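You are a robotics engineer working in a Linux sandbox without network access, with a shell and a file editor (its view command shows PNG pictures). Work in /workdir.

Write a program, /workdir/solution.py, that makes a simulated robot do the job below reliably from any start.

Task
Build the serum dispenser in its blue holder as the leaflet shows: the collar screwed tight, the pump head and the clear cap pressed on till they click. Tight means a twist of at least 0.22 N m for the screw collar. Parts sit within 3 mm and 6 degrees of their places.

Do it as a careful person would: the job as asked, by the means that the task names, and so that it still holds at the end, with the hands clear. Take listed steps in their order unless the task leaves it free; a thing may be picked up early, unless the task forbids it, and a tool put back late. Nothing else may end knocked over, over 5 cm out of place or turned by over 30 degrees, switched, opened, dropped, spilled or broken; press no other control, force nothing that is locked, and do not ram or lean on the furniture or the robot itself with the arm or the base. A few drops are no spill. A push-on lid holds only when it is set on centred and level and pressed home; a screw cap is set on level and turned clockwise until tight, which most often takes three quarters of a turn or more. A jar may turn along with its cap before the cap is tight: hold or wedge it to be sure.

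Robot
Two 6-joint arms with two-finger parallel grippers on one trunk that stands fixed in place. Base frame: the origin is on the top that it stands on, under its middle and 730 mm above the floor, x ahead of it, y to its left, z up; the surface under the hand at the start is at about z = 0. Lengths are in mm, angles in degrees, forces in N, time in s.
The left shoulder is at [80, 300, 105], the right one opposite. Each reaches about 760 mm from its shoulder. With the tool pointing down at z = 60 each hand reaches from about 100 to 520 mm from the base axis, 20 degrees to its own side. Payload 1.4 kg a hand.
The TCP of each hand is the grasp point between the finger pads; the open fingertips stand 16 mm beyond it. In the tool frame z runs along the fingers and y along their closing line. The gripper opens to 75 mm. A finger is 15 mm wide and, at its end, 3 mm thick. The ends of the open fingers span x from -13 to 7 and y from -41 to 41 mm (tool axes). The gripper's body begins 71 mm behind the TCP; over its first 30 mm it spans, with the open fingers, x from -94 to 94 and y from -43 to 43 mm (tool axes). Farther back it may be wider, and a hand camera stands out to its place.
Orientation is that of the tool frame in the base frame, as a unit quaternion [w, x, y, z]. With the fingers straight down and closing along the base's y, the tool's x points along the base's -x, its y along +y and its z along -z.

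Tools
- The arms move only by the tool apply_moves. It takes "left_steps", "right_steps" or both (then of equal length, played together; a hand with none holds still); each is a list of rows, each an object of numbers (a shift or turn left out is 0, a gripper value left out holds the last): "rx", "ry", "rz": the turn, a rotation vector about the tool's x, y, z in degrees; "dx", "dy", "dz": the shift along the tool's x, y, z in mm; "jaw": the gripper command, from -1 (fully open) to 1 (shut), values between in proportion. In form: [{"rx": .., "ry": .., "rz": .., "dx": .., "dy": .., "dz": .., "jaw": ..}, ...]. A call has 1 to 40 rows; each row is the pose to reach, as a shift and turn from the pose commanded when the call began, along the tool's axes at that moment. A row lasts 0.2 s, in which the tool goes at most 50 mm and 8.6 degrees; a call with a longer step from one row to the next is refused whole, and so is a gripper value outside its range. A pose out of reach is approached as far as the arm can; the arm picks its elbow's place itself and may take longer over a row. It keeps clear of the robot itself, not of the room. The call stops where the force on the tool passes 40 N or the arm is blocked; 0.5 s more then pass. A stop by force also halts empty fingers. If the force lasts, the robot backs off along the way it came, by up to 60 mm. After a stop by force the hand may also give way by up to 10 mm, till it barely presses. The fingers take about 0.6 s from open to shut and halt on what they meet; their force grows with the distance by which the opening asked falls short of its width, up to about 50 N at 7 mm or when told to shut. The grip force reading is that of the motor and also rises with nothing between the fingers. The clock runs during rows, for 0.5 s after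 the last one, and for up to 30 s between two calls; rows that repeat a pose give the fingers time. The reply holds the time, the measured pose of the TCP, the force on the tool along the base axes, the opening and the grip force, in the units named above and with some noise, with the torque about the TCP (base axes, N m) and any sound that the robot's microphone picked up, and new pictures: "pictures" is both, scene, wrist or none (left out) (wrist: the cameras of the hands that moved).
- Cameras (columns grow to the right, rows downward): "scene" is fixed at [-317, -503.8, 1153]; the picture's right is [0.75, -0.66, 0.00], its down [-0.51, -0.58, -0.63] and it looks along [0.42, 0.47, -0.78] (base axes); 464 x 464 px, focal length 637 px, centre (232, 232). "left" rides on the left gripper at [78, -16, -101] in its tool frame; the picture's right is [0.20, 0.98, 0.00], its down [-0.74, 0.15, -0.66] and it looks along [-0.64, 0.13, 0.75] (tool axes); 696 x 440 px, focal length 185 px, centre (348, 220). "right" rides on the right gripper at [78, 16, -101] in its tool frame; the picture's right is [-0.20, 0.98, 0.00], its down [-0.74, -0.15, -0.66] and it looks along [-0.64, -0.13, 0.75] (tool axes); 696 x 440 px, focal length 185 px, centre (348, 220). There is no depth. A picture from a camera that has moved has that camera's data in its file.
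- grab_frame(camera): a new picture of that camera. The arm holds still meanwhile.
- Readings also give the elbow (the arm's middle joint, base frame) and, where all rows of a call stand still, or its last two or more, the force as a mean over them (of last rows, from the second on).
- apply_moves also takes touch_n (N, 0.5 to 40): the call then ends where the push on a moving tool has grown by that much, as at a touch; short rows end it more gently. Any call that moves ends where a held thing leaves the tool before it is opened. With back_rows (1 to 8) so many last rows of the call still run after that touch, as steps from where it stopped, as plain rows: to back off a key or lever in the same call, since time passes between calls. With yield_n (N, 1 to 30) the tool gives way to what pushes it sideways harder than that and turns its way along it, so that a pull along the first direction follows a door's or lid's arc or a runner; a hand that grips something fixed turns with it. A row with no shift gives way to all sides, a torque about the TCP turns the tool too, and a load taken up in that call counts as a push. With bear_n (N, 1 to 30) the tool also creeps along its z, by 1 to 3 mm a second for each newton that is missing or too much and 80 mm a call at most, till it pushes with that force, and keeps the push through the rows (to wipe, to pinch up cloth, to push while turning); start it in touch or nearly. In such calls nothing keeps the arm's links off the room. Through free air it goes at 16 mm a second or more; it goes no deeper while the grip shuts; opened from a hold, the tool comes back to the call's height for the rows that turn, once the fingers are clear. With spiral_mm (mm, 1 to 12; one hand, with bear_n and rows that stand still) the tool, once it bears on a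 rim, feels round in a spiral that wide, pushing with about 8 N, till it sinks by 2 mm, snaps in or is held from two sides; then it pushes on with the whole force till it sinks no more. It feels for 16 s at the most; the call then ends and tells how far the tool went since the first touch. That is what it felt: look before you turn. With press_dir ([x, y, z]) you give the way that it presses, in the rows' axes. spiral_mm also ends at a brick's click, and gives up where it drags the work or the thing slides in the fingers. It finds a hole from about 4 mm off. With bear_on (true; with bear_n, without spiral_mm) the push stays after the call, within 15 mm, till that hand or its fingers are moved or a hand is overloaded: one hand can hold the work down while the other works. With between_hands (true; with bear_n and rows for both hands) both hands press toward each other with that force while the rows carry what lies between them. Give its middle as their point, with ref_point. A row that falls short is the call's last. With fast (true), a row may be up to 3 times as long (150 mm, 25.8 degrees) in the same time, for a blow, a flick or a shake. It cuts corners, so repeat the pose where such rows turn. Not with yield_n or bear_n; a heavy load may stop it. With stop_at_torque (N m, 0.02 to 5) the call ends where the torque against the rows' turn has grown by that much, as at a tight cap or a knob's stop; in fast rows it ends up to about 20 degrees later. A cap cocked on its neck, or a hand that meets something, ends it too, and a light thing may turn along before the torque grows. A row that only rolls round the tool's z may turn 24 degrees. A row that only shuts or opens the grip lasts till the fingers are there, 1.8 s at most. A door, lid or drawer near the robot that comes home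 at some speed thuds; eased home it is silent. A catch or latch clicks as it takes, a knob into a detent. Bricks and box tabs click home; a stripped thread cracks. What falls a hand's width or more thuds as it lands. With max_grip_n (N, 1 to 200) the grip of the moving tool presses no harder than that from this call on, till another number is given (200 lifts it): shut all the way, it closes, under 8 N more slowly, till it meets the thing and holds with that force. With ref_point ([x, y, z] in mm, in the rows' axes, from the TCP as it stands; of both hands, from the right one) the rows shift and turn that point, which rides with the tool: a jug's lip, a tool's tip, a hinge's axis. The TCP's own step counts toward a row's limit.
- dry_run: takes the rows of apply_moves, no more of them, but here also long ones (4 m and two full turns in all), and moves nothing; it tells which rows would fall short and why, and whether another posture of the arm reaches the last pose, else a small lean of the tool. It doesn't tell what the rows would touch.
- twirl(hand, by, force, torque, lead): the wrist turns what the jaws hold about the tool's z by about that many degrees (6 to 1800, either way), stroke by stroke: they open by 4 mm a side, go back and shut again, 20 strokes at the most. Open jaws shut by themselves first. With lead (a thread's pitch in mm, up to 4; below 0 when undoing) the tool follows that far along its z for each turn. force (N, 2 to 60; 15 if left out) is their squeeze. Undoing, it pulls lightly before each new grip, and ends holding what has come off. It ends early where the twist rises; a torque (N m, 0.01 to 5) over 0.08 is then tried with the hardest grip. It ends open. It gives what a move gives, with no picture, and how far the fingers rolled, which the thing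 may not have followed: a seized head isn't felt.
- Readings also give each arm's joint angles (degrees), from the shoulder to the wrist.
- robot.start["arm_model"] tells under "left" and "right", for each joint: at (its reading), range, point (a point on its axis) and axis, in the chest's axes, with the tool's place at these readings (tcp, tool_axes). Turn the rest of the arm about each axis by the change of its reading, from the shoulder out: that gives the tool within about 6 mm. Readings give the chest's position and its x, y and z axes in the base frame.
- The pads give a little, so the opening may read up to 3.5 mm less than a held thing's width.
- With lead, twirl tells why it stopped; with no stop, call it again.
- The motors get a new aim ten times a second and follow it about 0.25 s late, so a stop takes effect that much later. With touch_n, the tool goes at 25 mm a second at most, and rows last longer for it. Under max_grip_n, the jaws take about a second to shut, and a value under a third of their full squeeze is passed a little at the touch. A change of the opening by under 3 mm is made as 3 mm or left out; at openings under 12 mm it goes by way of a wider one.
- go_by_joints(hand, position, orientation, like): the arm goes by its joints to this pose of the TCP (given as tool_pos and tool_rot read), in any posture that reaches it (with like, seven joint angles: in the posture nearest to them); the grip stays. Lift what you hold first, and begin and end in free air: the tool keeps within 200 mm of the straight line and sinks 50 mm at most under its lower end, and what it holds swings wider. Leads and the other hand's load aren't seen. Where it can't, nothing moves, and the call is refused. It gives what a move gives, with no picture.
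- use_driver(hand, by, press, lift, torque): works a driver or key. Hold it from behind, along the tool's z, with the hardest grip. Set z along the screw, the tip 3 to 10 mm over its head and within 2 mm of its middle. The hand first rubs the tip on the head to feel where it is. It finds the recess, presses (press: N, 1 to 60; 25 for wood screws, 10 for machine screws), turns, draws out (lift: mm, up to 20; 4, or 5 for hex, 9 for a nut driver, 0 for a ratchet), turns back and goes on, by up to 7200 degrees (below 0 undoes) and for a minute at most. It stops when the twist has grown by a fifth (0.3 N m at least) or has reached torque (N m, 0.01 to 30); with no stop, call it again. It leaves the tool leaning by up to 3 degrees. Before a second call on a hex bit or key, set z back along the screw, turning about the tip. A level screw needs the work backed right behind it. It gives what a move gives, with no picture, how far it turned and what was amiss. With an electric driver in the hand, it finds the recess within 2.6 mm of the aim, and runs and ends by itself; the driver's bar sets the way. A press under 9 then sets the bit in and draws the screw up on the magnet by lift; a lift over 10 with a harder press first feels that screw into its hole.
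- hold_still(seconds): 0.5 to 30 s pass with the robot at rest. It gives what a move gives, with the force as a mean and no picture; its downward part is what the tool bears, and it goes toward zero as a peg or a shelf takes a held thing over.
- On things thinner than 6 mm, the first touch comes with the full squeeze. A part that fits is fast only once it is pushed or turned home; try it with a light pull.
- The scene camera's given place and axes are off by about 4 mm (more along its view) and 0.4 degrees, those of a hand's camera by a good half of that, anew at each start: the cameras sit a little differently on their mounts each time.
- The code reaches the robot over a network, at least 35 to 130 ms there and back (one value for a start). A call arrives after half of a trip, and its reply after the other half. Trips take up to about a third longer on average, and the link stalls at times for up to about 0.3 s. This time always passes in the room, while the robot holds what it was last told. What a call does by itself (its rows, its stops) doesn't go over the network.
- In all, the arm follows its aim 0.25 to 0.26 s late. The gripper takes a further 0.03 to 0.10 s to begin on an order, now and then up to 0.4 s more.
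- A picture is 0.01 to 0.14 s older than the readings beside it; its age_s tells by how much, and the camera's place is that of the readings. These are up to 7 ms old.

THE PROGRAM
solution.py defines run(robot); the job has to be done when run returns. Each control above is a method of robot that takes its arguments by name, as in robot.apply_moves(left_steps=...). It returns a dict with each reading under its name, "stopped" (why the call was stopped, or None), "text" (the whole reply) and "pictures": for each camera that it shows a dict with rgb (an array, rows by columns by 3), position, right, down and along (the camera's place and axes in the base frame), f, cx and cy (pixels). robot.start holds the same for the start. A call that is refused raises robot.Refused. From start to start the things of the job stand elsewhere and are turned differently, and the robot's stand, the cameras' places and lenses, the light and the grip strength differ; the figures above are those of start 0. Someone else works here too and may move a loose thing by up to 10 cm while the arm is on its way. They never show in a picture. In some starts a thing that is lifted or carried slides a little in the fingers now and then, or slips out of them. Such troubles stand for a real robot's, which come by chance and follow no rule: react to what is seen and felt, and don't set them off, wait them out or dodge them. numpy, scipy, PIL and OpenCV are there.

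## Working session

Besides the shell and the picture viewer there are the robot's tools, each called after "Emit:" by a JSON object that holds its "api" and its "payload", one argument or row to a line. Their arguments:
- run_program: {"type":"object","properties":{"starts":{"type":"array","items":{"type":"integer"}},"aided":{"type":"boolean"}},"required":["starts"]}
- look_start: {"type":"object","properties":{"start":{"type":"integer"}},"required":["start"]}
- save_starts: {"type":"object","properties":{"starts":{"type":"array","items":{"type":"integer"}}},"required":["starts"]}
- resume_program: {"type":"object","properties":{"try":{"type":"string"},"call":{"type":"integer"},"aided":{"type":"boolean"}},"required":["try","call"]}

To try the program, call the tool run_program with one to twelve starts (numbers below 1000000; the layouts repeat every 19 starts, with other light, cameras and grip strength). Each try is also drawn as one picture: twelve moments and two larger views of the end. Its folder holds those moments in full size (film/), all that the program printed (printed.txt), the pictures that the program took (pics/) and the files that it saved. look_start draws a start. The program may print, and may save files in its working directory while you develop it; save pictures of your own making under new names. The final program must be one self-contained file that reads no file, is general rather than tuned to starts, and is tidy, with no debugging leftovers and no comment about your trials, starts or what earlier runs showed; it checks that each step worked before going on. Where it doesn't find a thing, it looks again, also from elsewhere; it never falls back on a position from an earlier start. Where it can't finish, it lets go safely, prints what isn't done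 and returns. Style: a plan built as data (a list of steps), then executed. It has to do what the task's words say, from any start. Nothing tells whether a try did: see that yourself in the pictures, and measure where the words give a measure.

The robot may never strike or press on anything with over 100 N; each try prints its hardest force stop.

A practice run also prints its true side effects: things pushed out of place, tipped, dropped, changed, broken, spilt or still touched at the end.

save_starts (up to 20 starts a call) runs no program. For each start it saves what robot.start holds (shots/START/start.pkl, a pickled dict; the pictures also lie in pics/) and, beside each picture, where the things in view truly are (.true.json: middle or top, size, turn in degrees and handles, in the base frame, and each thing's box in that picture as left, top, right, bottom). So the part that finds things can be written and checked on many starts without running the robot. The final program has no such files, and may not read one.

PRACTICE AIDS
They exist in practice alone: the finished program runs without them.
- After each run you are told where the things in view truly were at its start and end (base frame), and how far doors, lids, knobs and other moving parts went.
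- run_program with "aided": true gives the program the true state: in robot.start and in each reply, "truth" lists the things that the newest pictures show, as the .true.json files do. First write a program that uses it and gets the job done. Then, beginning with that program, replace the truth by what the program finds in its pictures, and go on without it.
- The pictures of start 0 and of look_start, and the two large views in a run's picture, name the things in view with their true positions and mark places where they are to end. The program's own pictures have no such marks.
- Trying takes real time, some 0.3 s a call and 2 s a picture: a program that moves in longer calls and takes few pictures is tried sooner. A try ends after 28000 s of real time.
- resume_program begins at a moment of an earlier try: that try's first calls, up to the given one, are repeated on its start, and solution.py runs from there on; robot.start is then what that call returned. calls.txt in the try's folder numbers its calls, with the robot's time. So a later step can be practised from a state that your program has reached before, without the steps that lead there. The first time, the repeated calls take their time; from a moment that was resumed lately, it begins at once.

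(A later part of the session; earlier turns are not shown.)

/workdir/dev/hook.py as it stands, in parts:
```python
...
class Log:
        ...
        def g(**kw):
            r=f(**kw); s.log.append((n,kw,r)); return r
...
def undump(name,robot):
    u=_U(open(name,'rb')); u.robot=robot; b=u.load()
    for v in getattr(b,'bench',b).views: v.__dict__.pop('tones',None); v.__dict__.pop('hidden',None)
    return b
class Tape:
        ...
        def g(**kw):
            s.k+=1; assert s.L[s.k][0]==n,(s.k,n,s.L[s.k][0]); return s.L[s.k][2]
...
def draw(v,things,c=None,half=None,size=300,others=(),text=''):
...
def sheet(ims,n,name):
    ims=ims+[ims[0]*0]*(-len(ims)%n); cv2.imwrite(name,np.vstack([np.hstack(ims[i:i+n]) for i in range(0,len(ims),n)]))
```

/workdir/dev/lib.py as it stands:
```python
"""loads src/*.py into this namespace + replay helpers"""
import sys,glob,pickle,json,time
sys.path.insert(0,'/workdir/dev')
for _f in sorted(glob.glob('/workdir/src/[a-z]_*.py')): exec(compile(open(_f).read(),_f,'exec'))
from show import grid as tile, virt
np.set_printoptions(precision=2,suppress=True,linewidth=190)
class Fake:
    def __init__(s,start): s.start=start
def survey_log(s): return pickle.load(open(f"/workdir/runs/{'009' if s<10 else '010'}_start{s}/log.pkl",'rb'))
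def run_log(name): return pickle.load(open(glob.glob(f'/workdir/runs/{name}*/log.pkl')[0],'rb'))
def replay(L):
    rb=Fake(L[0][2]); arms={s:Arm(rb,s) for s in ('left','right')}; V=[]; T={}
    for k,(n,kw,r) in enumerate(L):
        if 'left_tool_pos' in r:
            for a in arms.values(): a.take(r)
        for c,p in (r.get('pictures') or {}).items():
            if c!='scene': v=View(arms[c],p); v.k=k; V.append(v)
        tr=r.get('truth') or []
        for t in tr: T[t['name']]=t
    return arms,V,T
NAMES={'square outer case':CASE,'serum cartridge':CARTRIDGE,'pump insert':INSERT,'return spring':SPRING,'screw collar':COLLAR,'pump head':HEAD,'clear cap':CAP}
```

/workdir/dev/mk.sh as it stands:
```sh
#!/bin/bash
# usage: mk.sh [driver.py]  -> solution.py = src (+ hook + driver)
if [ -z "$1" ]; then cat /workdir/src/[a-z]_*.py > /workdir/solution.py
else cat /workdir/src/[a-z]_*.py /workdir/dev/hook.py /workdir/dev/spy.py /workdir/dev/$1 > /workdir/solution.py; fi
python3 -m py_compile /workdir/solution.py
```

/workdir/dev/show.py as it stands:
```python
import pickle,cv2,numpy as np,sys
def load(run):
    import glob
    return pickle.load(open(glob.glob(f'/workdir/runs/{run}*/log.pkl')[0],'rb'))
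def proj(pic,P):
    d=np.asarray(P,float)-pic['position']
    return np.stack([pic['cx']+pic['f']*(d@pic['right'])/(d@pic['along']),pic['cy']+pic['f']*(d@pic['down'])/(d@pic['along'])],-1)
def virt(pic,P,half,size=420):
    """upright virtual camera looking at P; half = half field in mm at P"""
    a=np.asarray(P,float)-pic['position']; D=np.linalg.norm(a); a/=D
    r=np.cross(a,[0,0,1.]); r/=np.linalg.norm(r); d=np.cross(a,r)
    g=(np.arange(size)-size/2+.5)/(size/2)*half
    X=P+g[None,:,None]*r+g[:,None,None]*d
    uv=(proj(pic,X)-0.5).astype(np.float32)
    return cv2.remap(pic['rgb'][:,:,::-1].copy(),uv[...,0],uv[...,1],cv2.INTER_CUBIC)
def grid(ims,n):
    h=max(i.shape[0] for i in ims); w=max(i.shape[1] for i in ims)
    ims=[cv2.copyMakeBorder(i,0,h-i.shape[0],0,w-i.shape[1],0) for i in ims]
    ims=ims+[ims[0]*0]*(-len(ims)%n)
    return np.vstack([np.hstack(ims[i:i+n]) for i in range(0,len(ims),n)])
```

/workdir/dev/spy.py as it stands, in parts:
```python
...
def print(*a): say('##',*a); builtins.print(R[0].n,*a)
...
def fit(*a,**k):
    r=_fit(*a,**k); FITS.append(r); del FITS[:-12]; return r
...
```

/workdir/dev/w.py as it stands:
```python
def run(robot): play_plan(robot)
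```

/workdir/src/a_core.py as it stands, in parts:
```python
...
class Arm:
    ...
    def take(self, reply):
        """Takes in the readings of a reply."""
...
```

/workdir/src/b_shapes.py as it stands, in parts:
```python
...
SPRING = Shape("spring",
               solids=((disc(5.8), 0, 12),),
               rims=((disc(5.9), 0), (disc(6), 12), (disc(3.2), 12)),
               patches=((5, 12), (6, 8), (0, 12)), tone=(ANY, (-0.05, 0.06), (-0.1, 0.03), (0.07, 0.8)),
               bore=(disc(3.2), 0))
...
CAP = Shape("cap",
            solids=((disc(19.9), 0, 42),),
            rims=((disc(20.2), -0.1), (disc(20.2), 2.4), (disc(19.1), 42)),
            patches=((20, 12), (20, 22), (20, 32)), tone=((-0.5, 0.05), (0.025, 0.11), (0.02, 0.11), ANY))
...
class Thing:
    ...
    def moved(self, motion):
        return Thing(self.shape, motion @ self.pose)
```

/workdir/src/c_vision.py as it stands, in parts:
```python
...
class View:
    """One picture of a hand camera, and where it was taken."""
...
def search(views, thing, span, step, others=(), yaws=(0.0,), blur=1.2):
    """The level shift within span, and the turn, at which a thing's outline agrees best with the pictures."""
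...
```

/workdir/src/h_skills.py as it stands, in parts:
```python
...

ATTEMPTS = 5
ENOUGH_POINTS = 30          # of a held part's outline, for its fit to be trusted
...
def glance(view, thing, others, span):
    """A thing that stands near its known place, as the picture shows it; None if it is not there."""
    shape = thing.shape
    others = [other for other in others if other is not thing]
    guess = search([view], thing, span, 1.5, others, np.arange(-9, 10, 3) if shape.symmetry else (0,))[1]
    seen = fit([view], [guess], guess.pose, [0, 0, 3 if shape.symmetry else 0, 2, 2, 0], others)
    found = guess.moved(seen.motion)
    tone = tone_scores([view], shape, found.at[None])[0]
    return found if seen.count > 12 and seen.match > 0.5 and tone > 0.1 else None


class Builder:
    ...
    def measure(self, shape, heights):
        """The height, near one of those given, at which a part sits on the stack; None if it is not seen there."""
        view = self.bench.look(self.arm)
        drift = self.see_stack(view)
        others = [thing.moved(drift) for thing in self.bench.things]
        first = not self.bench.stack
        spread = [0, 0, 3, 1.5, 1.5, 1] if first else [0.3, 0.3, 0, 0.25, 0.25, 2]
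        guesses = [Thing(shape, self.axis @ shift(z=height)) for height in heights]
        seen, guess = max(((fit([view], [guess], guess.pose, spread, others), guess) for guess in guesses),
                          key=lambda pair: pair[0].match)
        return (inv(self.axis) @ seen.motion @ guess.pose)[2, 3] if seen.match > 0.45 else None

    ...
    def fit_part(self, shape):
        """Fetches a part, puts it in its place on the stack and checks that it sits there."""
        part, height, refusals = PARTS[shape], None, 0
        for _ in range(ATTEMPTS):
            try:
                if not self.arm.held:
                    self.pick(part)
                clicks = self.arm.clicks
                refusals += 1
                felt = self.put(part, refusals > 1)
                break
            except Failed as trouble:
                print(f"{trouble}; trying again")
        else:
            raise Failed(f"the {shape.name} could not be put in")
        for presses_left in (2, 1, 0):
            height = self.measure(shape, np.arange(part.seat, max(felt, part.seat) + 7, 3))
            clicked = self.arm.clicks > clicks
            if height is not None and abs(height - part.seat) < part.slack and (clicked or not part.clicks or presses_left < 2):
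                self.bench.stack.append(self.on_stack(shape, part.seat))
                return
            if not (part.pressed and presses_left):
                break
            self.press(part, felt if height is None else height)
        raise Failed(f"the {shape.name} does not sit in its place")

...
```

Emit:
{"api": "run_program", "payload": {
  "starts": [1,2,4,5,7,11],
  "aided": true
}}

```text
start 1: the program ran to its end; ended at 856 s after 490 calls; force stops 0; side effects: none; picture: runs/029_start1/film.png
truly, at the start (base frame, mm): square outer case middle [388.0, 78.0, 41.0], turned 54.0 degrees; serum cartridge middle [410.0, -61.0, 44.0], turned 174.0 degrees; pump insert middle [114.0, 127.0, 23.0], turned -38.0 degrees; return spring middle [430.0, 8.0, 6.0], turned -123.0 degrees; screw collar middle [138.0, 22.0, 15.0], turned 52.0 degrees; pump head middle [206.0, 18.0, 13.0], turned 125.0 degrees; clear cap middle [156.0, -62.0, 21.0], turned -29.0 degrees; yellow hose plug middle [339.0, -285.0, 7.0], turned 180.0 degrees; black hose plug middle [293.0, -285.0, 7.0], turned 180.0 degrees; pump stand middle [280.0, 190.0, 7.0], turned -90.0 degrees; white hose plug middle [247.0, -285.0, 7.0], turned 180.0 degrees; red hose plug middle [201.0, -285.0, 7.0], turned 180.0 degrees; serum dispenser leaflet middle [572.0, -19.0, 133.0], turned -92.0 degrees
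truly, at the end (base frame, mm): square outer case middle [300.0, 0.0, 51.0], turned -1.0 degrees; pump insert middle [300.0, -1.0, 111.0], turned -73.0 degrees; return spring middle [301.0, 0.0, 120.0], turned -130.0 degrees; screw collar middle [300.0, 0.0, 97.0], turned 18.0 degrees; pump head middle [300.0, -1.0, 131.0], turned 101.0 degrees; clear cap middle [300.0, 0.0, 128.0], turned -51.0 degrees; white hose plug middle [247.0, -285.0, 7.0], turned 180.0 degrees; red hose plug middle [201.0, -285.0, 7.0], turned 180.0 degrees; black hose plug middle [293.0, -285.0, 7.0], turned 180.0 degrees; yellow hose plug middle [339.0, -285.0, 7.0], turned 180.0 degrees; pump stand middle [280.0, 190.0, 7.0], turned -90.0 degrees; hose chart middle [597.0, -650.0, 114.0], turned -90.0 degrees
ALL DONE 490 1126

start 2: the program ran to its end; ended at 1128 s after 644 calls; force stops 0; side effects: none; picture: runs/029_start2/film.png
truly, at the start (base frame, mm): square outer case middle [241.0, -112.0, 41.0], turned 166.0 degrees; serum cartridge middle [190.0, -7.0, 44.0], turned -76.0 degrees; pump insert middle [381.0, 175.0, 23.0], turned -82.0 degrees; return spring middle [303.0, -111.0, 6.0], turned -69.0 degrees; screw collar middle [398.0, -15.0, 15.0], turned 21.0 degrees; pump head middle [348.0, -140.0, 13.0], turned 169.0 degrees; clear cap middle [247.0, 119.0, 21.0], turned -89.0 degrees; yellow hose plug middle [339.0, -285.0, 7.0], turned 180.0 degrees; black hose plug middle [293.0, -285.0, 7.0], turned 180.0 degrees; pump stand middle [280.0, 190.0, 7.0], turned -90.0 degrees; white hose plug middle [247.0, -285.0, 7.0], turned 180.0 degrees; red hose plug middle [201.0, -285.0, 7.0], turned 180.0 degrees; serum dispenser leaflet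 middle [551.0, 76.0, 133.0], turned -94.0 degrees
truly, at the end (base frame, mm): square outer case middle [300.0, 0.0, 51.0], turned 179.0 degrees; pump insert middle [301.0, -1.0, 111.0], turned -114.0 degrees; return spring middle [301.0, 0.0, 120.0], turned -75.0 degrees; screw collar middle [300.0, 0.0, 97.0], turned 33.0 degrees; pump head middle [301.0, -1.0, 131.0], turned -168.0 degrees; white hose plug middle [247.0, -285.0, 7.0], turned 180.0 degrees; black hose plug middle [293.0, -285.0, 7.0], turned 180.0 degrees; red hose plug middle [201.0, -285.0, 7.0], turned 180.0 degrees; yellow hose plug middle [339.0, -285.0, 7.0], turned 180.0 degrees; pump stand middle [280.0, 190.0, 7.0], turned -90.0 degrees; hose chart middle [597.0, -650.0, 114.0], turned -90.0 degrees; serum dispenser leaflet middle [551.0, 76.0, 133.0], turned -94.0 degrees
419 the spring was not where it had been; trying again
465 the spring was not where it had been; trying again
481 the spring was not where it had been; trying again
497 the spring was not where it had been; trying again
ALL DONE 644 1376

start 4: the program ran to its end; ended at 853 s after 507 calls; force stops 0; side effects: none; picture: runs/029_start4/film.png
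truly, at the start (base frame, mm): square outer case middle [144.0, 125.0, 41.0], turned 175.0 degrees; serum cartridge middle [179.0, -66.0, 44.0], turned 44.0 degrees; pump insert middle [205.0, 153.0, 23.0], turned 52.0 degrees; return spring middle [366.0, -188.0, 6.0], turned -172.0 degrees; screw collar middle [304.0, 188.0, 15.0], turned 122.0 degrees; pump head middle [83.0, 30.0, 13.0], turned 59.0 degrees; clear cap middle [247.0, -104.0, 21.0], turned -164.0 degrees; yellow hose plug middle [289.0, -235.0, 7.0], turned 180.0 degrees; black hose plug middle [243.0, -235.0, 7.0], turned 180.0 degrees; white hose plug middle [197.0, -235.0, 7.0], turned 180.0 degrees; pump stand middle [230.0, 240.0, 7.0], turned -90.0 degrees; serum dispenser leaflet middle [530.0, 128.0, 133.0], turned -90.0 degrees; hose chart middle [547.0, -600.0, 114.0], turned -90.0 degrees
truly, at the end (base frame, mm): square outer case middle [250.0, 50.0, 51.0], turned -180.0 degrees; screw collar middle [250.0, 50.0, 97.0], turned 83.0 degrees; pump head middle [250.0, 49.0, 131.0], turned 153.0 degrees; clear cap middle [247.0, -104.0, 21.0], turned -164.0 degrees; black hose plug middle [243.0, -235.0, 7.0], turned 180.0 degrees; yellow hose plug middle [289.0, -235.0, 7.0], turned 180.0 degrees; white hose plug middle [197.0, -235.0, 7.0], turned 180.0 degrees; red hose plug middle [151.0, -235.0, 7.0], turned 180.0 degrees; hose chart middle [547.0, -600.0, 114.0], turned -90.0 degrees; serum dispenser leaflet middle [530.0, 128.0, 133.0], turned -90.0 degrees; pump stand middle [230.0, 240.0, 7.0], turned -90.0 degrees
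182 the pump insert was not where it had been; trying again
455 the cap was not where it had been; trying again
467 the cap was not where it had been; trying again
481 the cap was not where it had been; trying again
493 the cap was not where it had been; trying again
507 the cap was not where it had been; trying again
507 STOPPED press the cap on till it clicks the cap could not be put in

start 5: the program ran to its end; ended at 682 s after 324 calls; force stops 0; side effects: none; picture: runs/029_start5/film.png
truly, at the start (base frame, mm): square outer case middle [315.0, 245.0, 41.0], turned -132.0 degrees; serum cartridge middle [212.0, -85.0, 44.0], turned -160.0 degrees; pump insert middle [127.0, -20.0, 23.0], turned -95.0 degrees; return spring middle [338.0, -132.0, 6.0], turned -29.0 degrees; screw collar middle [201.0, 93.0, 15.0], turned -9.0 degrees; pump head middle [55.0, 56.0, 13.0], turned -110.0 degrees; clear cap middle [349.0, 101.0, 21.0], turned -36.0 degrees; yellow hose plug middle [289.0, -285.0, 7.0], turned 180.0 degrees; black hose plug middle [243.0, -285.0, 7.0], turned 180.0 degrees; white hose plug middle [197.0, -285.0, 7.0], turned 180.0 degrees; serum dispenser leaflet middle [511.0, 4.0, 133.0], turned -88.0 degrees; red hose plug middle [151.0, -285.0, 7.0], turned 180.0 degrees
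truly, at the end (base frame, mm): square outer case middle [250.0, 0.0, 51.0], turned 179.0 degrees; serum cartridge middle [250.0, 0.0, 58.0], turned -158.0 degrees; pump insert middle [80.0, -92.0, 17.0], turned -76.0 degrees; return spring middle [338.0, -132.0, 6.0], turned -29.0 degrees; screw collar middle [201.0, 93.0, 15.0], turned -9.0 degrees; pump head middle [55.0, 56.0, 13.0], turned -110.0 degrees; clear cap middle [349.0, 101.0, 21.0], turned -36.0 degrees; pump stand middle [230.0, 190.0, 7.0], turned -90.0 degrees; red hose plug middle [151.0, -285.0, 7.0], turned 180.0 degrees; white hose plug middle [197.0, -285.0, 7.0], turned 180.0 degrees; serum dispenser leaflet middle [511.0, 4.0, 133.0], turned -88.0 degrees; black hose plug middle [243.0, -285.0, 7.0], turned 180.0 degrees; yellow hose plug middle [289.0, -285.0, 7.0], turned 180.0 degrees
211 the pump insert was not found; trying again
235 the pump insert was not found; trying again
259 the pump insert was not found; trying again
301 the pump insert was not found; trying again
324 the pump insert was not found; trying again
324 STOPPED press the pump insert into the cartridge the pump insert could not be put in

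start 7: the program ran to its end; ended at 853 s after 531 calls; force stops 0; side effects: none; picture: runs/029_start7/film.png
truly, at the start (base frame, mm): square outer case middle [355.0, 355.0, 41.0], turned -46.0 degrees; serum cartridge middle [164.0, 143.0, 44.0], turned 137.0 degrees; pump insert middle [240.0, -10.0, 23.0], turned -77.0 degrees; return spring middle [399.0, 25.0, 6.0], turned 28.0 degrees; screw collar middle [254.0, -84.0, 15.0], turned 179.0 degrees; pump head middle [379.0, -98.0, 13.0], turned 90.0 degrees; clear cap middle [148.0, -106.0, 21.0], turned -32.0 degrees; yellow hose plug middle [339.0, -185.0, 7.0], turned 180.0 degrees; black hose plug middle [293.0, -185.0, 7.0], turned 180.0 degrees; pump stand middle [280.0, 290.0, 7.0], turned -90.0 degrees; white hose plug middle [247.0, -185.0, 7.0], turned 180.0 degrees; serum dispenser leaflet middle [537.0, 126.0, 133.0], turned -90.0 degrees; red hose plug middle [201.0, -185.0, 7.0], turned 180.0 degrees; hose chart middle [597.0, -550.0, 114.0], turned -90.0 degrees
truly, at the end (base frame, mm): square outer case middle [300.0, 100.0, 51.0], turned -89.0 degrees; pump insert middle [301.0, 99.0, 111.0], turned -57.0 degrees; screw collar middle [300.0, 100.0, 97.0], turned -165.0 degrees; pump head middle [301.0, 99.0, 131.0], turned 103.0 degrees; clear cap middle [300.0, 100.0, 128.0], turned 6.0 degrees; pump stand middle [280.0, 290.0, 7.0], turned -90.0 degrees; white hose plug middle [247.0, -185.0, 7.0], turned 180.0 degrees; red hose plug middle [201.0, -185.0, 7.0], turned 180.0 degrees; black hose plug middle [293.0, -185.0, 7.0], turned 180.0 degrees; yellow hose plug middle [339.0, -185.0, 7.0], turned 180.0 degrees; hose chart middle [597.0, -550.0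, 114.0], turned -90.0 degrees; serum dispenser leaflet middle [537.0, 126.0, 133.0], turned -90.0 degrees
357 the spring was not where it had been; trying again
455 the cap was not where it had been; trying again
ALL DONE 531 1110

start 11: the program ran to its end; ended at 575 s after 349 calls; force stops 0; side effects: none; picture: runs/029_start11/film.png
truly, at the start (base frame, mm): square outer case middle [248.0, 250.0, 41.0], turned 14.0 degrees; serum cartridge middle [391.0, 341.0, 44.0], turned -90.0 degrees; pump insert middle [313.0, 363.0, 23.0], turned -12.0 degrees; return spring middle [136.0, 512.0, 6.0], turned -73.0 degrees; screw collar middle [123.0, 615.0, 15.0], turned 116.0 degrees; pump head middle [61.0, 516.0, 13.0], turned 40.0 degrees; clear cap middle [348.0, 524.0, 21.0], turned 114.0 degrees; hose chart middle [547.0, -200.0, 114.0], turned -90.0 degrees; yellow hose plug middle [289.0, 165.0, 7.0], turned 180.0 degrees; serum dispenser leaflet middle [529.0, 450.0, 133.0], turned -90.0 degrees; pump stand middle [230.0, 640.0, 7.0], turned -90.0 degrees
truly, at the end (base frame, mm): square outer case middle [250.0, 450.0, 51.0], turned -1.0 degrees; pump insert middle [249.0, 449.0, 111.0], turned 12.0 degrees; return spring middle [250.0, 449.0, 120.0], turned -117.0 degrees; screw collar middle [250.0, 450.0, 97.0], turned 68.0 degrees; pump head middle [61.0, 516.0, 13.0], turned 40.0 degrees; clear cap middle [348.0, 524.0, 21.0], turned 114.0 degrees; pump stand middle [230.0, 640.0, 7.0], turned -90.0 degrees; serum dispenser leaflet middle [529.0, 450.0, 133.0], turned -90.0 degrees; black hose plug middle [243.0, 165.0, 7.0], turned 180.0 degrees; yellow hose plug middle [289.0, 165.0, 7.0], turned 180.0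 degrees; hose chart middle [547.0, -200.0, 114.0], turned -90.0 degrees
349 STOPPED set the spring over the pump's stem the spring does not sit in its place
```

```bash
cd /workdir && for s in 5; do echo "--- $s"; awk '/===== 3/{f=1} f' runs/029_start$s/spy.txt | cut -c1-220 | head -40; done; for s in 2 4 7; do echo "--- $s"; grep -E "glance.*None|hunt|##" runs/029_start$s/spy.txt | cut -c1-200; done; echo; tail -12 runs/029_start11/spy.txt | cut -c1-200
```

```text
--- 5
 173 ===== 3 press the pump insert into the cartridge
 173 plan right [ 7.5 77.8 58.3]
 178       TRUE pump insert [ 80. -92.  17.  63.] (was [127. -20.  23.   0.] )
 178 glance pump insert None m0.02/114 tone -0.03 tip z 78.4 w 22.9
 211 hunt FAILED the pump insert was not found
 211 ## the pump insert was not found; trying again
 235 hunt FAILED the pump insert was not found
 235 ## the pump insert was not found; trying again
 259 hunt FAILED the pump insert was not found
 259 ## the pump insert was not found; trying again
 270 hunt pump insert [ 70.4 -96.3   0. ] was None
 270 plan left [ 10.  -98.5 -58.5]
 275 glance pump insert None m0.41/111 tone 0.60 tip z 76.5 w 22.7
 301 hunt FAILED the pump insert was not found
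 301 ## the pump insert was not found; trying again
 324 hunt FAILED the pump insert was not found
 324 ## the pump insert was not found; trying again
 324 ## STOPPED press the pump insert into the cartridge the pump insert could not be put in
--- 2
 382 glance spring None m0.41/43 tone 0.44 tip z 11.6 w 28.5
 419 hunt spring [ 297.2 -118.8   -0. ] was [ 297.9 -119.2   -0. ]
 419 ## the spring was not where it had been; trying again
 426 glance spring None m0.05/43 tone -0.00 tip z 59.2 w 28.5
 465 hunt spring [ 329.7 -185.3   -0. ] was [ 297.2 -118.8   -0. ]
 465 ## the spring was not where it had been; trying again
 471 glance spring None m0.87/44 tone 0.10 tip z 25.5 w 28.5
 481 hunt spring [ 330.1 -185.4   -0. ] was [ 330.5 -186.2   -0. ]
 481 ## the spring was not where it had been; trying again
 487 glance spring None m0.86/44 tone 0.10 tip z 24.3 w 28.5
 497 hunt spring [ 329.9 -185.4   -0. ] was [ 330.1 -185.3   -0. ]
 497 ## the spring was not where it had been; trying again
--- 4
 174 glance pump insert None m0.00/123 tone -0.07 tip z 78.8 w 23.3
 182 hunt pump insert [251.9 132.9   0. ] was [189.3 156.    0. ]
 182 ## the pump insert was not where it had been; trying again
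 447 glance cap None m0.44/126 tone 0.28 tip z 49.1 w 57.8
 455 hunt cap [ 230.7 -103.    -0. ] was [ 230.1 -100.3   -0. ]
 455 ## the cap was not where it had been; trying again
 459 glance cap None m0.46/126 tone 0.35 tip z 70.5 w 57.8
 467 hunt cap [ 230.2 -102.2   -0. ] was [ 230.7 -103.    -0. ]
 467 ## the cap was not where it had been; trying again
 473 glance cap None m0.39/126 tone 0.36 tip z 47.6 w 57.8
 481 hunt cap [ 230.5 -102.6   -0. ] was [ 231.6 -100.2   -0. ]
 481 ## the cap was not where it had been; trying again
 485 glance cap None m0.43/126 tone 0.37 tip z 72.0 w 57.8
 493 hunt cap [ 229.7 -101.9   -0. ] was [ 230.5 -102.6   -0. ]
 493 ## the cap was not where it had been; trying again
 499 glance cap None m0.38/126 tone 0.31 tip z 48.6 w 57.8
 507 hunt cap [ 230.3 -102.7   -0. ] was [ 231.1 -100.6   -0. ]
 507 ## the cap was not where it had been; trying again
 507 ## STOPPED press the cap on till it clicks the cap could not be put in
--- 7
 346 glance spring None m0.42/43 tone 0.50 tip z 11.7 w 28.8
 357 hunt spring [410.2  17.7  -0. ] was [410.1  17.5  -0. ]
 357 ## the spring was not where it had been; trying again
 447 glance cap None m0.50/124 tone 0.49 tip z 54.1 w 58.0
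 455 hunt cap [ 155.1 -110.7   -0. ] was [ 155.5 -109.1    0. ]
 455 ## the cap was not where it had been; trying again

 331   stack drift [-0.1  0.2  0.1] case [-0.6 -0.2 -0.2] m0.90/171 m0.79/221 | foot [ -0.1  -0.7 139.7] tilt 0.0
 333   held [-0.  0. -0.  0. -0.  0.] m0.77/15 w 10.6
 333   stack drift [ 0.1 -0.2  0.2] case [-0.9 -0.1 -0.2] m0.89/170 m0.78/222 | foot [ -0.4   0.2 139.9] tilt 0.1
 335   held [-0.  0. -0.  0. -0.  0.] m0.73/15 w 10.6
 335   stack drift [ 0.1 -0.1  0.2] case [-0.7 -0.2 -0.1] m0.88/170 m0.78/221 | foot [ -0.4  -0.3 139.5] tilt 0.0
 337   held [-0.  0. -0.  0. -0.  0.] m0.71/13 w 10.6
 337   stack drift [-0.   0.   0.2] case [-0.4 -0.2 -0.3] m0.88/171 m0.79/222 | foot [  0.   -0.2 139.3] tilt 0.0
 345 feed [28.3  4. ] 135.0@0/1 129.6@0/2 124.6@0/0 119.4@0/0 113.9@0/0 113.5@0/6 113.3@2/6 113.3@4/6 | side [ 0.7 -0.1] w 10.6
 349       TRUE return spring [250. 449. 120.   0.] (was [250. 449. 146.   0.] )
 349   stack drift [ 0.1 -0.3  0.2] case [-0.  -0.2 -0.5] m0.89/170 m0.79/235 | foot  
 349 measure spring 120.2 m0.69/35 m0.61/36 m0.73/38
 349 ## STOPPED set the spring over the pump's stem the spring does not sit in its place
```

```bash
cd /workdir && grep -hE "measure" runs/029_*/spy.txt | cut -c1-110 | sort -k3,4 -s; grep -E "HEARD|spiral" runs/029_*/spy.txt | cut -c1-110
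```

```text
 641 measure cap 106.6 m0.80/124 m0.77/124 m0.49/124
 528 measure cap 107.1 m0.61/124 m0.59/124 m0.35/124
 487 measure cap 107.3 m0.76/126 m0.76/124 m0.47/124
 506 measure cap 109.4 m0.57/124 m0.58/124 m0.44/124
 142 measure cartridge 13.4 m0.93/67 m0.93/67 m0.73/71 m0.47/85 m0.45/86 m0.43/87
 173 measure cartridge 13.4 m0.94/67 m0.94/67 m0.48/76 m0.47/85 m0.53/86 m0.47/87 m0.43/88
 182 measure cartridge 13.6 m0.98/66 m0.99/66 m0.49/76 m0.39/84 m0.29/86 m0.40/87 m0.33/88
 167 measure cartridge 13.9 m0.92/66 m0.92/66 m0.47/79 m0.37/84 m0.36/86 m0.41/86
 169 measure cartridge 14.4 m0.88/65 m0.89/66 m0.36/72 m0.25/85 m0.30/86 m0.36/87 m0.22/88
 163 measure cartridge 14.8 m0.87/66 m0.88/66 m0.36/72 m0.27/85 m0.24/86 m0.39/87
 141 measure cartridge 24.1 m0.46/67 m0.55/67 m0.47/75 m0.91/85 m0.90/85 m0.53/86
 138 measure cartridge 24.2 m0.44/66 m0.46/67 m0.36/76 m0.87/85 m0.86/85 m0.35/86
 154 measure cartridge 24.5 m0.47/66 m0.50/68 m0.36/73 m0.93/85 m0.93/85 m0.58/85 m0.32/88
 149 measure cartridge 24.5 m0.53/67 m0.54/68 m0.62/84 m0.95/85 m0.95/85 m0.73/86 m0.40/88
 119 measure cartridge 24.7 m0.46/67 m0.57/71 m0.49/83 m0.92/85 m0.93/85 m0.60/85
 143 measure cartridge 27.0 m0.26/65 m0.39/69 m0.38/71 m0.83/85 m0.83/85 m0.84/85 m0.28/86
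  95 measure case 10.0 m0.53/155 m0.49/155 m0.38/153
  85 measure case 10.1 m0.66/148 m0.58/148 m0.39/149
  92 measure case 10.1 m0.60/150 m0.49/150 m0.32/150
  93 measure case 10.2 m0.73/153 m0.72/153 m0.55/154
  68 measure case 10.3 m0.78/154 m0.66/154 m0.63/155
  95 measure case 10.3 m0.73/151 m0.59/152 m0.49/152
 307 measure collar 81.1 m0.76/134 m0.72/134 m0.65/143
 337 measure collar 81.1 m0.69/133 m0.65/134 m0.60/143
 357 measure collar 81.3 m0.56/133 m0.52/142 m0.50/142
 337 measure collar 81.6 m0.73/128 m0.70/137 m0.65/139
 371 measure collar 81.6 m0.76/134 m0.71/143 m0.69/143
 275 measure collar 87.0 m0.66/139 m0.45/140 m0.41/140
 280 measure collar 87.4 m0.83/137 m0.68/137 m0.34/140
 258 measure collar 87.5 m0.79/136 m0.53/136 m0.37/139
 232 measure collar 87.6 m0.84/139 m0.80/139 m0.62/139
 252 measure collar 88.1 m0.83/136 m0.83/136 m0.34/138
 439 measure pump head 119.0 m0.86/67 m0.59/67 m0.47/67
 596 measure pump head 118.9 m0.93/67 m0.65/67 m0.51/67
 439 measure pump head 118.8 m0.67/60 m0.50/58 m0.36/58
 439 measure pump head 118.9 m0.92/63 m0.54/62 m0.39/62
 212 measure pump insert 89.0 m0.71/104 m0.75/104 m0.47/104
 187 measure pump insert 87.2 m0.82/110 m0.75/110 m0.62/110
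 234 measure pump insert 89.3 m0.63/104 m0.62/104 m0.56/104
 228 measure pump insert 88.5 m0.78/106 m0.81/106 m0.52/105
 214 measure pump insert 89.2 m0.75/108 m0.74/108 m0.50/108
 544 measure spring 113.1 m0.73/35 m0.61/36 m0.60/38
 395 measure spring 114.0 m0.75/35 m0.64/36 m0.52/38
 387 measure spring 114.7 m0.79/36 m0.58/35 m0.47/38
 391 measure spring 115.7 m0.64/36 m0.69/36 m0.37/38
 349 measure spring 120.2 m0.69/35 m0.61/36 m0.73/38
runs/029_start1/spy.txt: 435 HEARD snap
runs/029_start1/spy.txt: 483 HEARD snap
runs/029_start2/spy.txt: 592 HEARD snap
runs/029_start2/spy.txt: 637 HEARD snap
runs/029_start4/spy.txt: 435 HEARD snap
runs/029_start7/spy.txt: 435 HEARD snap
runs/029_start7/spy.txt: 502 HEARD snap
```

```bash
cd /workdir/dev && cat > tr.py <<'E'
from lib import *
L=run_log(sys.argv[1]); name=sys.argv[2]; a,b=int(sys.argv[3]),int(sys.argv[4])
for k,(n,kw,r) in list(enumerate(L))[a:b]:
    t=[t for t in r.get('truth') or [] if name in t['name']]
    if n=='grab_frame': print(k,kw['camera'],[(x['centre'],x['tilt'],x['yaw']) for x in t])
    elif len(sys.argv)>5 and 'left_tool_pos' in r: print(k,r['t'],r['left_tool_pos'],r['right_tool_pos'],r.get('heard',''),[(x['centre'],x['tilt']) for x in t])
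E
python3 tr.py 029_start5 insert 160 182 1;  python3 tr.py 029_start5 insert 40 160 | tail -12; echo; python3 tr.py 029_start4 insert 160 178 1; echo;  python3 tr.py 029_start2 spring 372 428 1 | cut -c1-130 | grep -v "\[\]$"
```

```text
160 297.8 [250.7, 385.5, 179.1] [247.5, 7.4, 128.1]  [([127.0, -20.0, 23.0], 0)]
161 298.8 [250.7, 385.5, 179.1] [247.4, 7.4, 125.1]  [([127.0, -20.0, 23.0], 0)]
162 299.9 [250.7, 385.6, 179.1] [247.1, 7.5, 124.9]  [([127.0, -20.0, 23.0], 0)]
163 300.9 [250.7, 385.6, 179.1] [246.4, 8.2, 120.9]  [([127.0, -20.0, 23.0], 0)]
164 301.9 [250.7, 385.5, 179.1] [247.1, 7.9, 119.2]  [([127.0, -20.0, 23.0], 0)]
165 303.0 [250.7, 385.5, 179.1] [247.2, 7.7, 118.9]  [([127.0, -20.0, 23.0], 0)]
166 304.0 [250.7, 385.5, 179.1] [246.6, 6.8, 117.7]  [([127.0, -20.0, 23.0], 0)]
167 305.1 [250.7, 385.5, 179.1] [246.6, 6.5, 117.3]  [([127.0, -20.0, 23.0], 0)]
168 306.1 [250.7, 385.5, 179.1] [246.7, 6.6, 117.3]  [([127.0, -20.0, 23.0], 0)]
169 307.1 [250.7, 385.6, 179.1] [246.8, 6.4, 114.9]  [([127.0, -20.0, 23.0], 0)]
170 308.8 [250.7, 385.5, 179.1] [248.4, 7.1, 122.1]  [([127.0, -20.0, 23.0], 0)]
171 310.4 [250.7, 385.5, 179.1] [247.9, 7.1, 143.4]  [([127.0, -20.0, 23.0], 0)]
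172 312.0 [250.6, 385.5, 179.1] [248.4, 7.9, 141.5]  [([127.0, -20.0, 23.0], 0)]
173 right [([127.0, -20.0, 23.0], 0, -95.0)]
174 316.4 [250.6, 385.5, 179.1] [248.5, 7.0, 146.8]  [([127.0, -20.0, 23.0], 0)]
175 318.4 [250.6, 385.5, 179.1] [123.2, -11.5, 147.5]  [([127.0, -20.0, 23.0], 0)]
176 319.9 [250.6, 385.5, 179.1] [122.1, -11.7, 99.9]  [([83.0, -88.0, 17.0], 63)]
177 320.9 [250.6, 385.5, 179.1] [122.1, -11.7, 99.8]  [([80.0, -92.0, 17.0], 63)]
178 right [([80.0, -92.0, 17.0], 63, -76.0)]
179 322.3 [250.6, 385.5, 179.1] [122.5, -12.1, 99.9]  [([80.0, -92.0, 17.0], 63)]
180 323.3 [250.6, 385.6, 179.1] [123.3, -13.3, 114.7]  [([80.0, -92.0, 17.0], 63)]
181 325.8 [250.6, 385.5, 179.1] [238.3, -58.0, 135.9]  [([80.0, -92.0, 17.0], 63)]
80 left [([127.0, -20.0, 23.0], 0, -95.0)]
82 left [([127.0, -20.0, 23.0], 0, -95.0)]
95 left [([127.0, -20.0, 23.0], 0, -95.0)]
100 right [([127.0, -20.0, 23.0], 0, -95.0)]
102 right [([127.0, -20.0, 23.0], 0, -95.0)]
104 right [([127.0, -20.0, 23.0], 0, -95.0)]
109 right [([127.0, -20.0, 23.0], 0, -95.0)]
116 right [([127.0, -20.0, 23.0], 0, -95.0)]
118 right [([127.0, -20.0, 23.0], 0, -95.0)]
120 right [([127.0, -20.0, 23.0], 0, -95.0)]
122 right [([127.0, -20.0, 23.0], 0, -95.0)]
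149 right [([127.0, -20.0, 23.0], 0, -95.0)]

160 276.9 [244.4, 38.8, 119.4] [248.0, -387.9, 182.5]  [([205.0, 153.0, 23.0], 0)]
161 277.8 [244.1, 38.7, 119.2] [248.0, -387.9, 182.5]  [([205.0, 153.0, 23.0], 0)]
162 278.7 [244.0, 38.5, 119.2] [248.0, -387.9, 182.5]  [([205.0, 153.0, 23.0], 0)]
163 279.7 [243.7, 38.8, 118.5] [248.0, -387.9, 182.5]  [([205.0, 153.0, 23.0], 0)]
164 280.6 [243.5, 39.2, 118.1] [248.0, -387.9, 182.5]  [([205.0, 153.0, 23.0], 0)]
165 281.6 [243.0, 39.9, 117.6] [248.0, -387.9, 182.5]  [([205.0, 153.0, 23.0], 0)]
166 283.1 [243.8, 38.7, 121.9] [248.0, -387.9, 182.5]  [([205.0, 153.0, 23.0], 0)]
167 284.7 [243.9, 39.6, 144.6] [248.0, -387.9, 182.5]  [([205.0, 153.0, 23.0], 0)]
168 286.2 [244.1, 39.9, 144.9] [248.0, -387.9, 182.5]  [([205.0, 153.0, 23.0], 0)]
169 left [([205.0, 153.0, 23.0], 0, 52.0)]
170 289.9 [218.1, 74.8, 144.3] [248.0, -387.9, 182.5]  [([205.0, 153.0, 23.0], 0)]
171 292.5 [198.2, 144.4, 116.0] [248.0, -387.9, 182.5]  [([205.0, 153.0, 23.0], 0)]
172 293.5 [197.9, 144.4, 98.1] [248.0, -387.9, 182.5]  [([267.0, 130.0, 23.0], 0)]
173 294.4 [197.9, 144.4, 98.1] [248.0, -387.9, 182.5]  [([267.0, 130.0, 23.0], 0)]
174 left [([267.0, 130.0, 23.0], 0, 51.0)]
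175 295.6 [197.7, 144.2, 98.0] [248.0, -387.9, 182.5]  [([267.0, 130.0, 23.0], 0)]
176 296.6 [197.1, 144.9, 114.5] [248.0, -387.9, 182.5]  [([267.0, 130.0, 23.0], 0)]
177 300.1 [151.9, 13.9, 139.8] [247.9, -387.8, 182.6]  [([267.0, 130.0, 23.0], 0)]

372 656.6 [239.0, 387.2, 178.7] [259.3, -380.9, 189.7]  [([303.0, -111.0, 6.0], 0)]
373 658.6 [239.2, 387.1, 192.5] [259.3, -380.9, 189.7]  [([303.0, -111.0, 6.0], 0)]
374 663.9 [237.5, 19.0, 195.3] [259.2, -380.9, 189.6]  [([303.0, -111.0, 6.0], 0)]
375 666.4 [307.6, -100.4, 109.6] [259.2, -381.0, 189.6]  [([303.0, -111.0, 6.0], 0)]
376 667.6 [306.6, -100.9, 79.1] [259.2, -381.0, 189.6]  [([303.0, -111.0, 6.0], 0)]
377 668.5 [306.6, -100.9, 79.1] [259.1, -381.0, 189.6]  [([303.0, -111.0, 6.0], 0)]
378 left [([303.0, -111.0, 6.0], 0, -69.0)]
379 670.5 [306.1, -101.0, 38.9] [259.1, -381.0, 189.6]  [([303.0, -111.0, 6.0], 0)]
380 left [([303.0, -111.0, 6.0], 0, -69.0)]
381 671.9 [305.9, -101.4, 30.8] [259.1, -381.0, 189.6]  [([303.0, -111.0, 6.0], 0)]
382 left [([303.0, -111.0, 6.0], 0, -69.0)]
383 674.5 [305.8, -98.3, 91.0] [259.1, -381.0, 189.6]  [([303.0, -111.0, 6.0], 0)]
384 675.7 [306.4, -97.7, 117.6] [259.0, -381.0, 189.6]  [([303.0, -111.0, 6.0], 0)]
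385 678.1 [148.5, -61.3, 137.9] [259.0, -381.0, 189.6]  [([303.0, -111.0, 6.0], 0)]
386 left [([303.0, -111.0, 6.0], 0, -69.0)]
387 681.4 [210.4, 58.6, 132.9] [259.0, -381.0, 189.5]  [([303.0, -111.0, 6.0], 0)]
388 left [([303.0, -111.0, 6.0], 0, -69.0)]
389 683.6 [277.4, -49.6, 199.4] [259.0, -381.0, 189.5]  [([303.0, -111.0, 6.0], 0)]
390 left [([303.0, -111.0, 6.0], 0, -69.0)]
391 686.7 [239.6, 16.5, 197.7] [258.9, -381.0, 189.5]  [([303.0, -111.0, 6.0], 0)]
392 690.8 [302.5, 69.7, 141.2] [258.9, -381.0, 189.5]  [([303.0, -111.0, 6.0], 0)]
393 691.7 [310.3, 62.1, 140.7] [258.9, -381.0, 189.5]  [([303.0, -111.0, 6.0], 0)]
394 left [([303.0, -111.0, 6.0], 0, -69.0)]
395 694.2 [303.2, 68.1, 139.4] [258.8, -381.0, 189.5]  [([303.0, -111.0, 6.0], 0)]
396 698.6 [315.9, 86.2, 136.4] [258.8, -381.0, 189.5]  [([303.0, -111.0, 6.0], 0)]
397 699.7 [344.9, 60.8, 135.7] [258.8, -381.0, 189.5]  [([303.0, -111.0, 6.0], 0)]
398 left [([303.0, -111.0, 6.0], 0, -69.0)]
399 703.6 [255.5, 137.0, 136.4] [258.8, -381.0, 189.5]  [([303.0, -111.0, 6.0], 0)]
400 706.9 [157.1, 67.5, 138.3] [258.8, -380.8, 189.4]  [([303.0, -111.0, 6.0], 0)]
401 708.9 [197.7, -43.6, 140.7] [258.8, -380.8, 189.4]  [([303.0, -111.0, 6.0], 0)]
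402 left [([303.0, -111.0, 6.0], 0, -69.0)]
403 713.3 [204.7, -10.5, 142.2] [258.8, -380.8, 189.4]  [([303.0, -111.0, 6.0], 0)]
404 left [([303.0, -111.0, 6.0], 0, -69.0)]
405 717.8 [244.4, 81.6, 133.0] [258.8, -380.8, 189.4]  [([303.0, -111.0, 6.0], 0)]
406 left [([303.0, -111.0, 6.0], 0, -69.0)]
407 721.4 [326.1, -16.4, 199.6] [258.7, -380.8, 189.4]  [([303.0, -111.0, 6.0], 0)]
408 left [([303.0, -111.0, 6.0], 0, -69.0)]
409 726.9 [342.1, 95.7, 140.2] [258.7, -380.6, 189.4]  [([303.0, -111.0, 6.0], 0)]
410 left [([303.0, -111.0, 6.0], 0, -69.0)]
411 732.5 [376.3, 101.7, 136.0] [258.7, -380.6, 189.3]  [([303.0, -111.0, 6.0], 0)]
412 left [([303.0, -111.0, 6.0], 0, -69.0)]
413 738.5 [241.8, 387.9, 179.6] [258.6, -380.5, 189.3]  [([303.0, -111.0, 6.0], 0)]
414 742.9 [241.7, 387.9, 179.6] [378.7, -85.4, 142.3]  [([303.0, -111.0, 6.0], 0)]
415 right [([303.0, -111.0, 6.0], 0, -69.0)]
416 747.3 [241.6, 387.9, 179.5] [343.4, -81.2, 144.1]  [([303.0, -111.0, 6.0], 0)]
417 right [([303.0, -111.0, 6.0], 0, -69.0)]
418 751.8 [241.5, 387.9, 179.5] [238.3, -64.0, 144.5]  [([303.0, -111.0, 6.0], 0)]
419 right [([303.0, -111.0, 6.0], 0, -69.0)]
420 759.9 [241.4, 387.9, 179.5] [257.4, -380.0, 182.9]  [([303.0, -111.0, 6.0], 0)]
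421 761.9 [242.4, 388.1, 193.4] [257.4, -380.0, 183.0]  [([303.0, -111.0, 6.0], 0)]
422 767.3 [238.3, 20.4, 195.8] [257.4, -380.1, 183.1]  [([303.0, -111.0, 6.0], 0)]
423 769.6 [307.0, -99.8, 109.0] [257.4, -380.1, 183.1]  [([303.0, -111.0, 6.0], 0)]
424 770.8 [307.1, -103.6, 78.6] [257.5, -380.1, 183.1]  [([325.0, -152.0, 6.0], 1)]
425 771.8 [307.0, -103.6, 78.5] [257.5, -380.2, 183.1]  [([337.0, -176.0, 6.0], 0)]
426 left [([337.0, -176.0, 6.0], 0, -60.0)]
427 773.0 [307.9, -104.4, 78.3] [257.5, -380.2, 183.1]  [([337.0, -176.0, 6.0], 0)]
```

View /workdir/runs/029_start5/film.png

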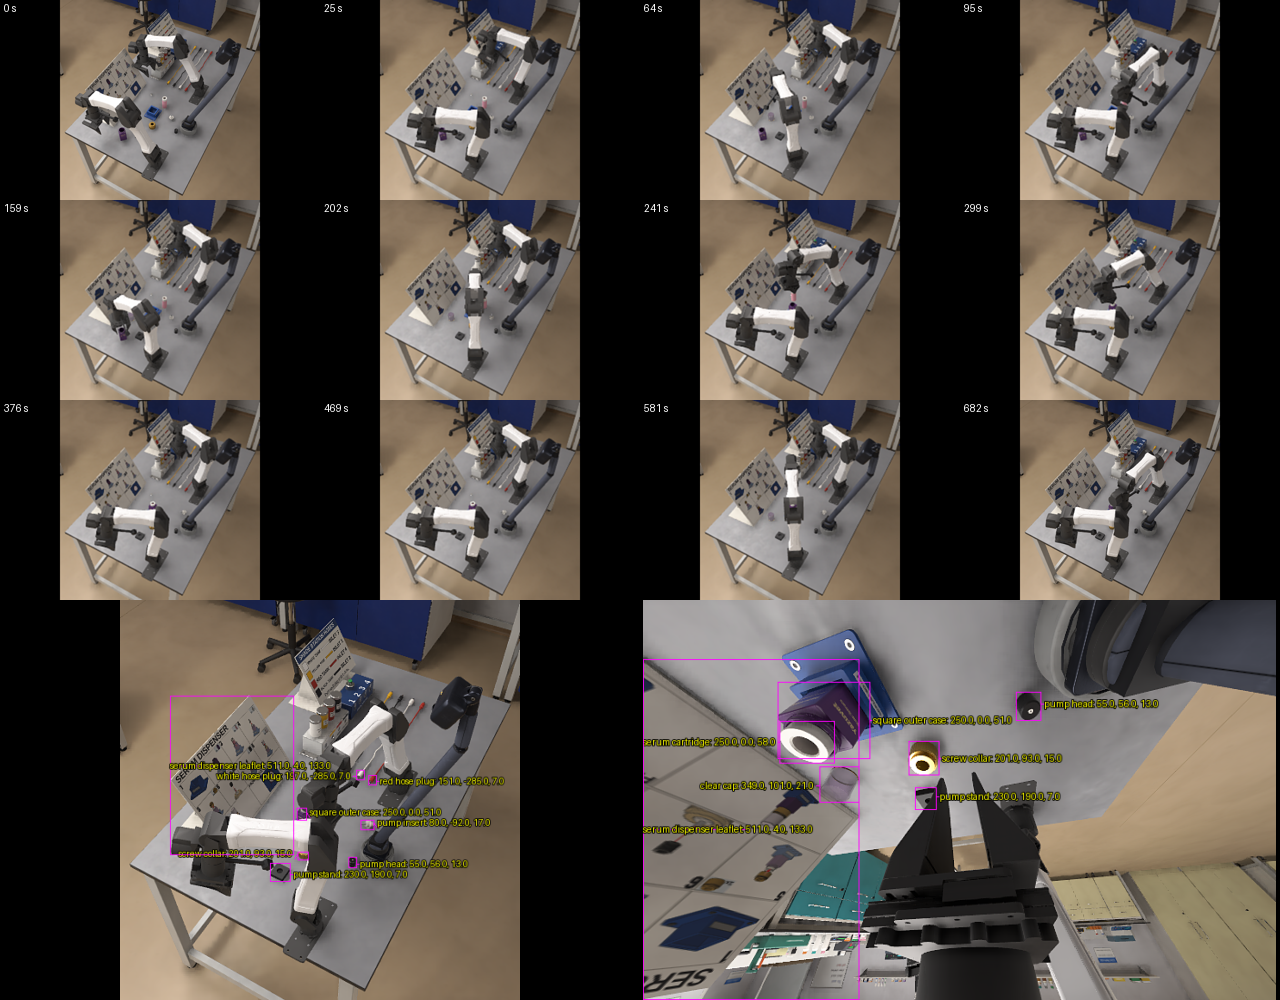

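```bash
cd /workdir/dev && cat >> lib.py <<'E'
exec(open('/workdir/dev/hook.py').read())
def views_of(run,ck=1):
    """the run's builder after step ck, and its views by call number"""
    b=undump(glob.glob(f'/workdir/runs/{run}*/ck{ck}_*')[0],None); arms={a.side:a for a in b.bench.arms}; V={}; L=run_log(run)
    for k,(n,kw,r) in enumerate(L):
        if 'left_tool_pos' in r and k:
            for a in arms.values():
                if n!='apply_moves' or a.side+'_steps' in kw: a.take(r)
        if n=='grab_frame':
            v=View(arms[kw['camera']],r['pictures'][kw['camera']]); v.k=k; v.truth={NAMES[t['name']]:t for t in r.get('truth') or [] if t['name'] in NAMES}; V[k]=v
    return b,V
E
cat > q.py <<'E'
from lib import *
ims=[]
for run,sh,ks in (('029_start4',CAP,(445,447,459)),('029_start7',CAP,(445,447)),('029_start2',SPRING,(378,380,382)),('029_start7',SPRING,(344,346))):
    b,V=views_of(run)
    for k in ks:
        v=V[k]; t=b.bench.loose[sh]; g=search([v],t,6,1.5)[1]; f=fit([v],[g],g.pose,[0,0,0,2,2,0]); g=g.moved(f.motion)
        ims+=[draw(v,[g],size=300,text=f'{k} {f.match:.2f} {(g.at-t.at)[:2].round(1)}')]
sheet(ims,5,'v.png')
E
python3 q.py
```

```text
(no output)
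```

View /workdir/dev/v.png

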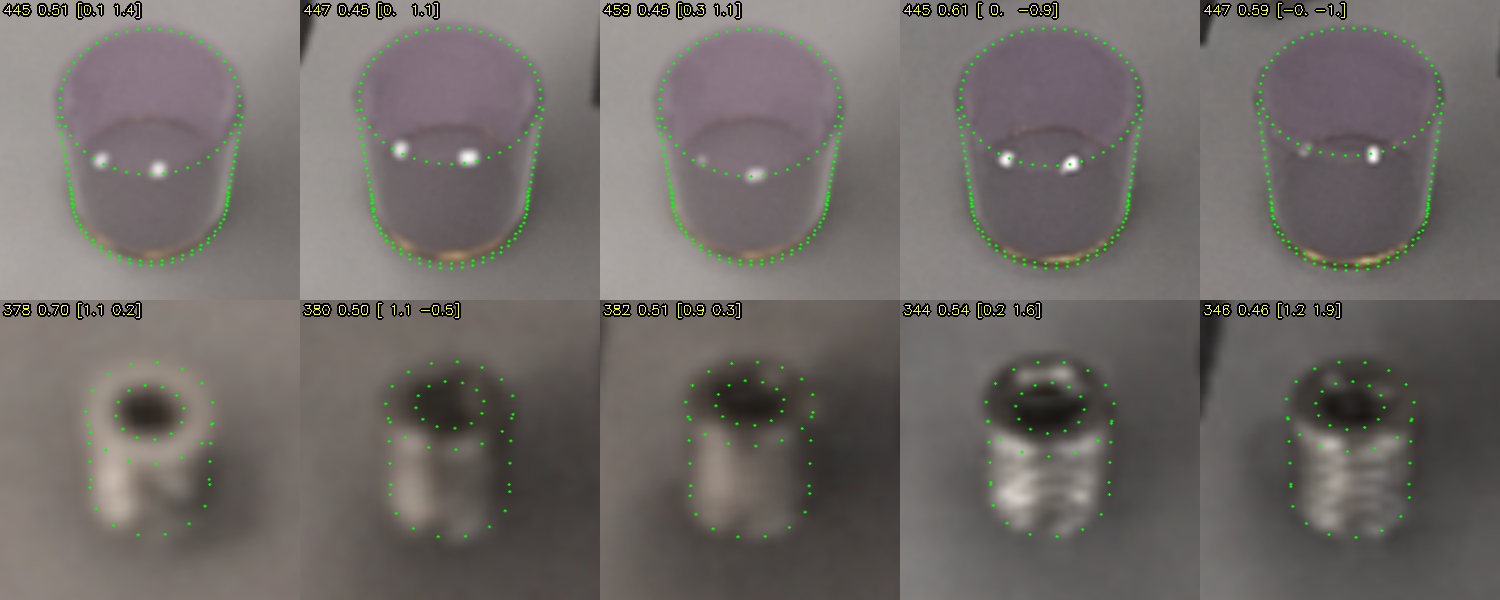

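```bash
cd /workdir && python3 - <<'E'
p='src/h_skills.py'; s=open(p).read()
s=s.replace("seen.count > 12 and seen.match > 0.5 and tone > 0.1","seen.count > 12 and seen.match > 0.28 and tone > 0.03")
s=s.replace("np.arange(part.seat, max(felt, part.seat) + 7, 3))","np.arange(part.seat, max(felt, part.seat) + (7 if part.pressed else 1), 3))")
s=s.replace("if seen.match > 0.45 else None","if seen.match > 0.35 else None")
open(p,'w').write(s)
E
sed -i 's/^ATTEMPTS = 5/ATTEMPTS = 3/' src/h_skills.py; dev/mk.sh w.py
```

```text
(no output)
```

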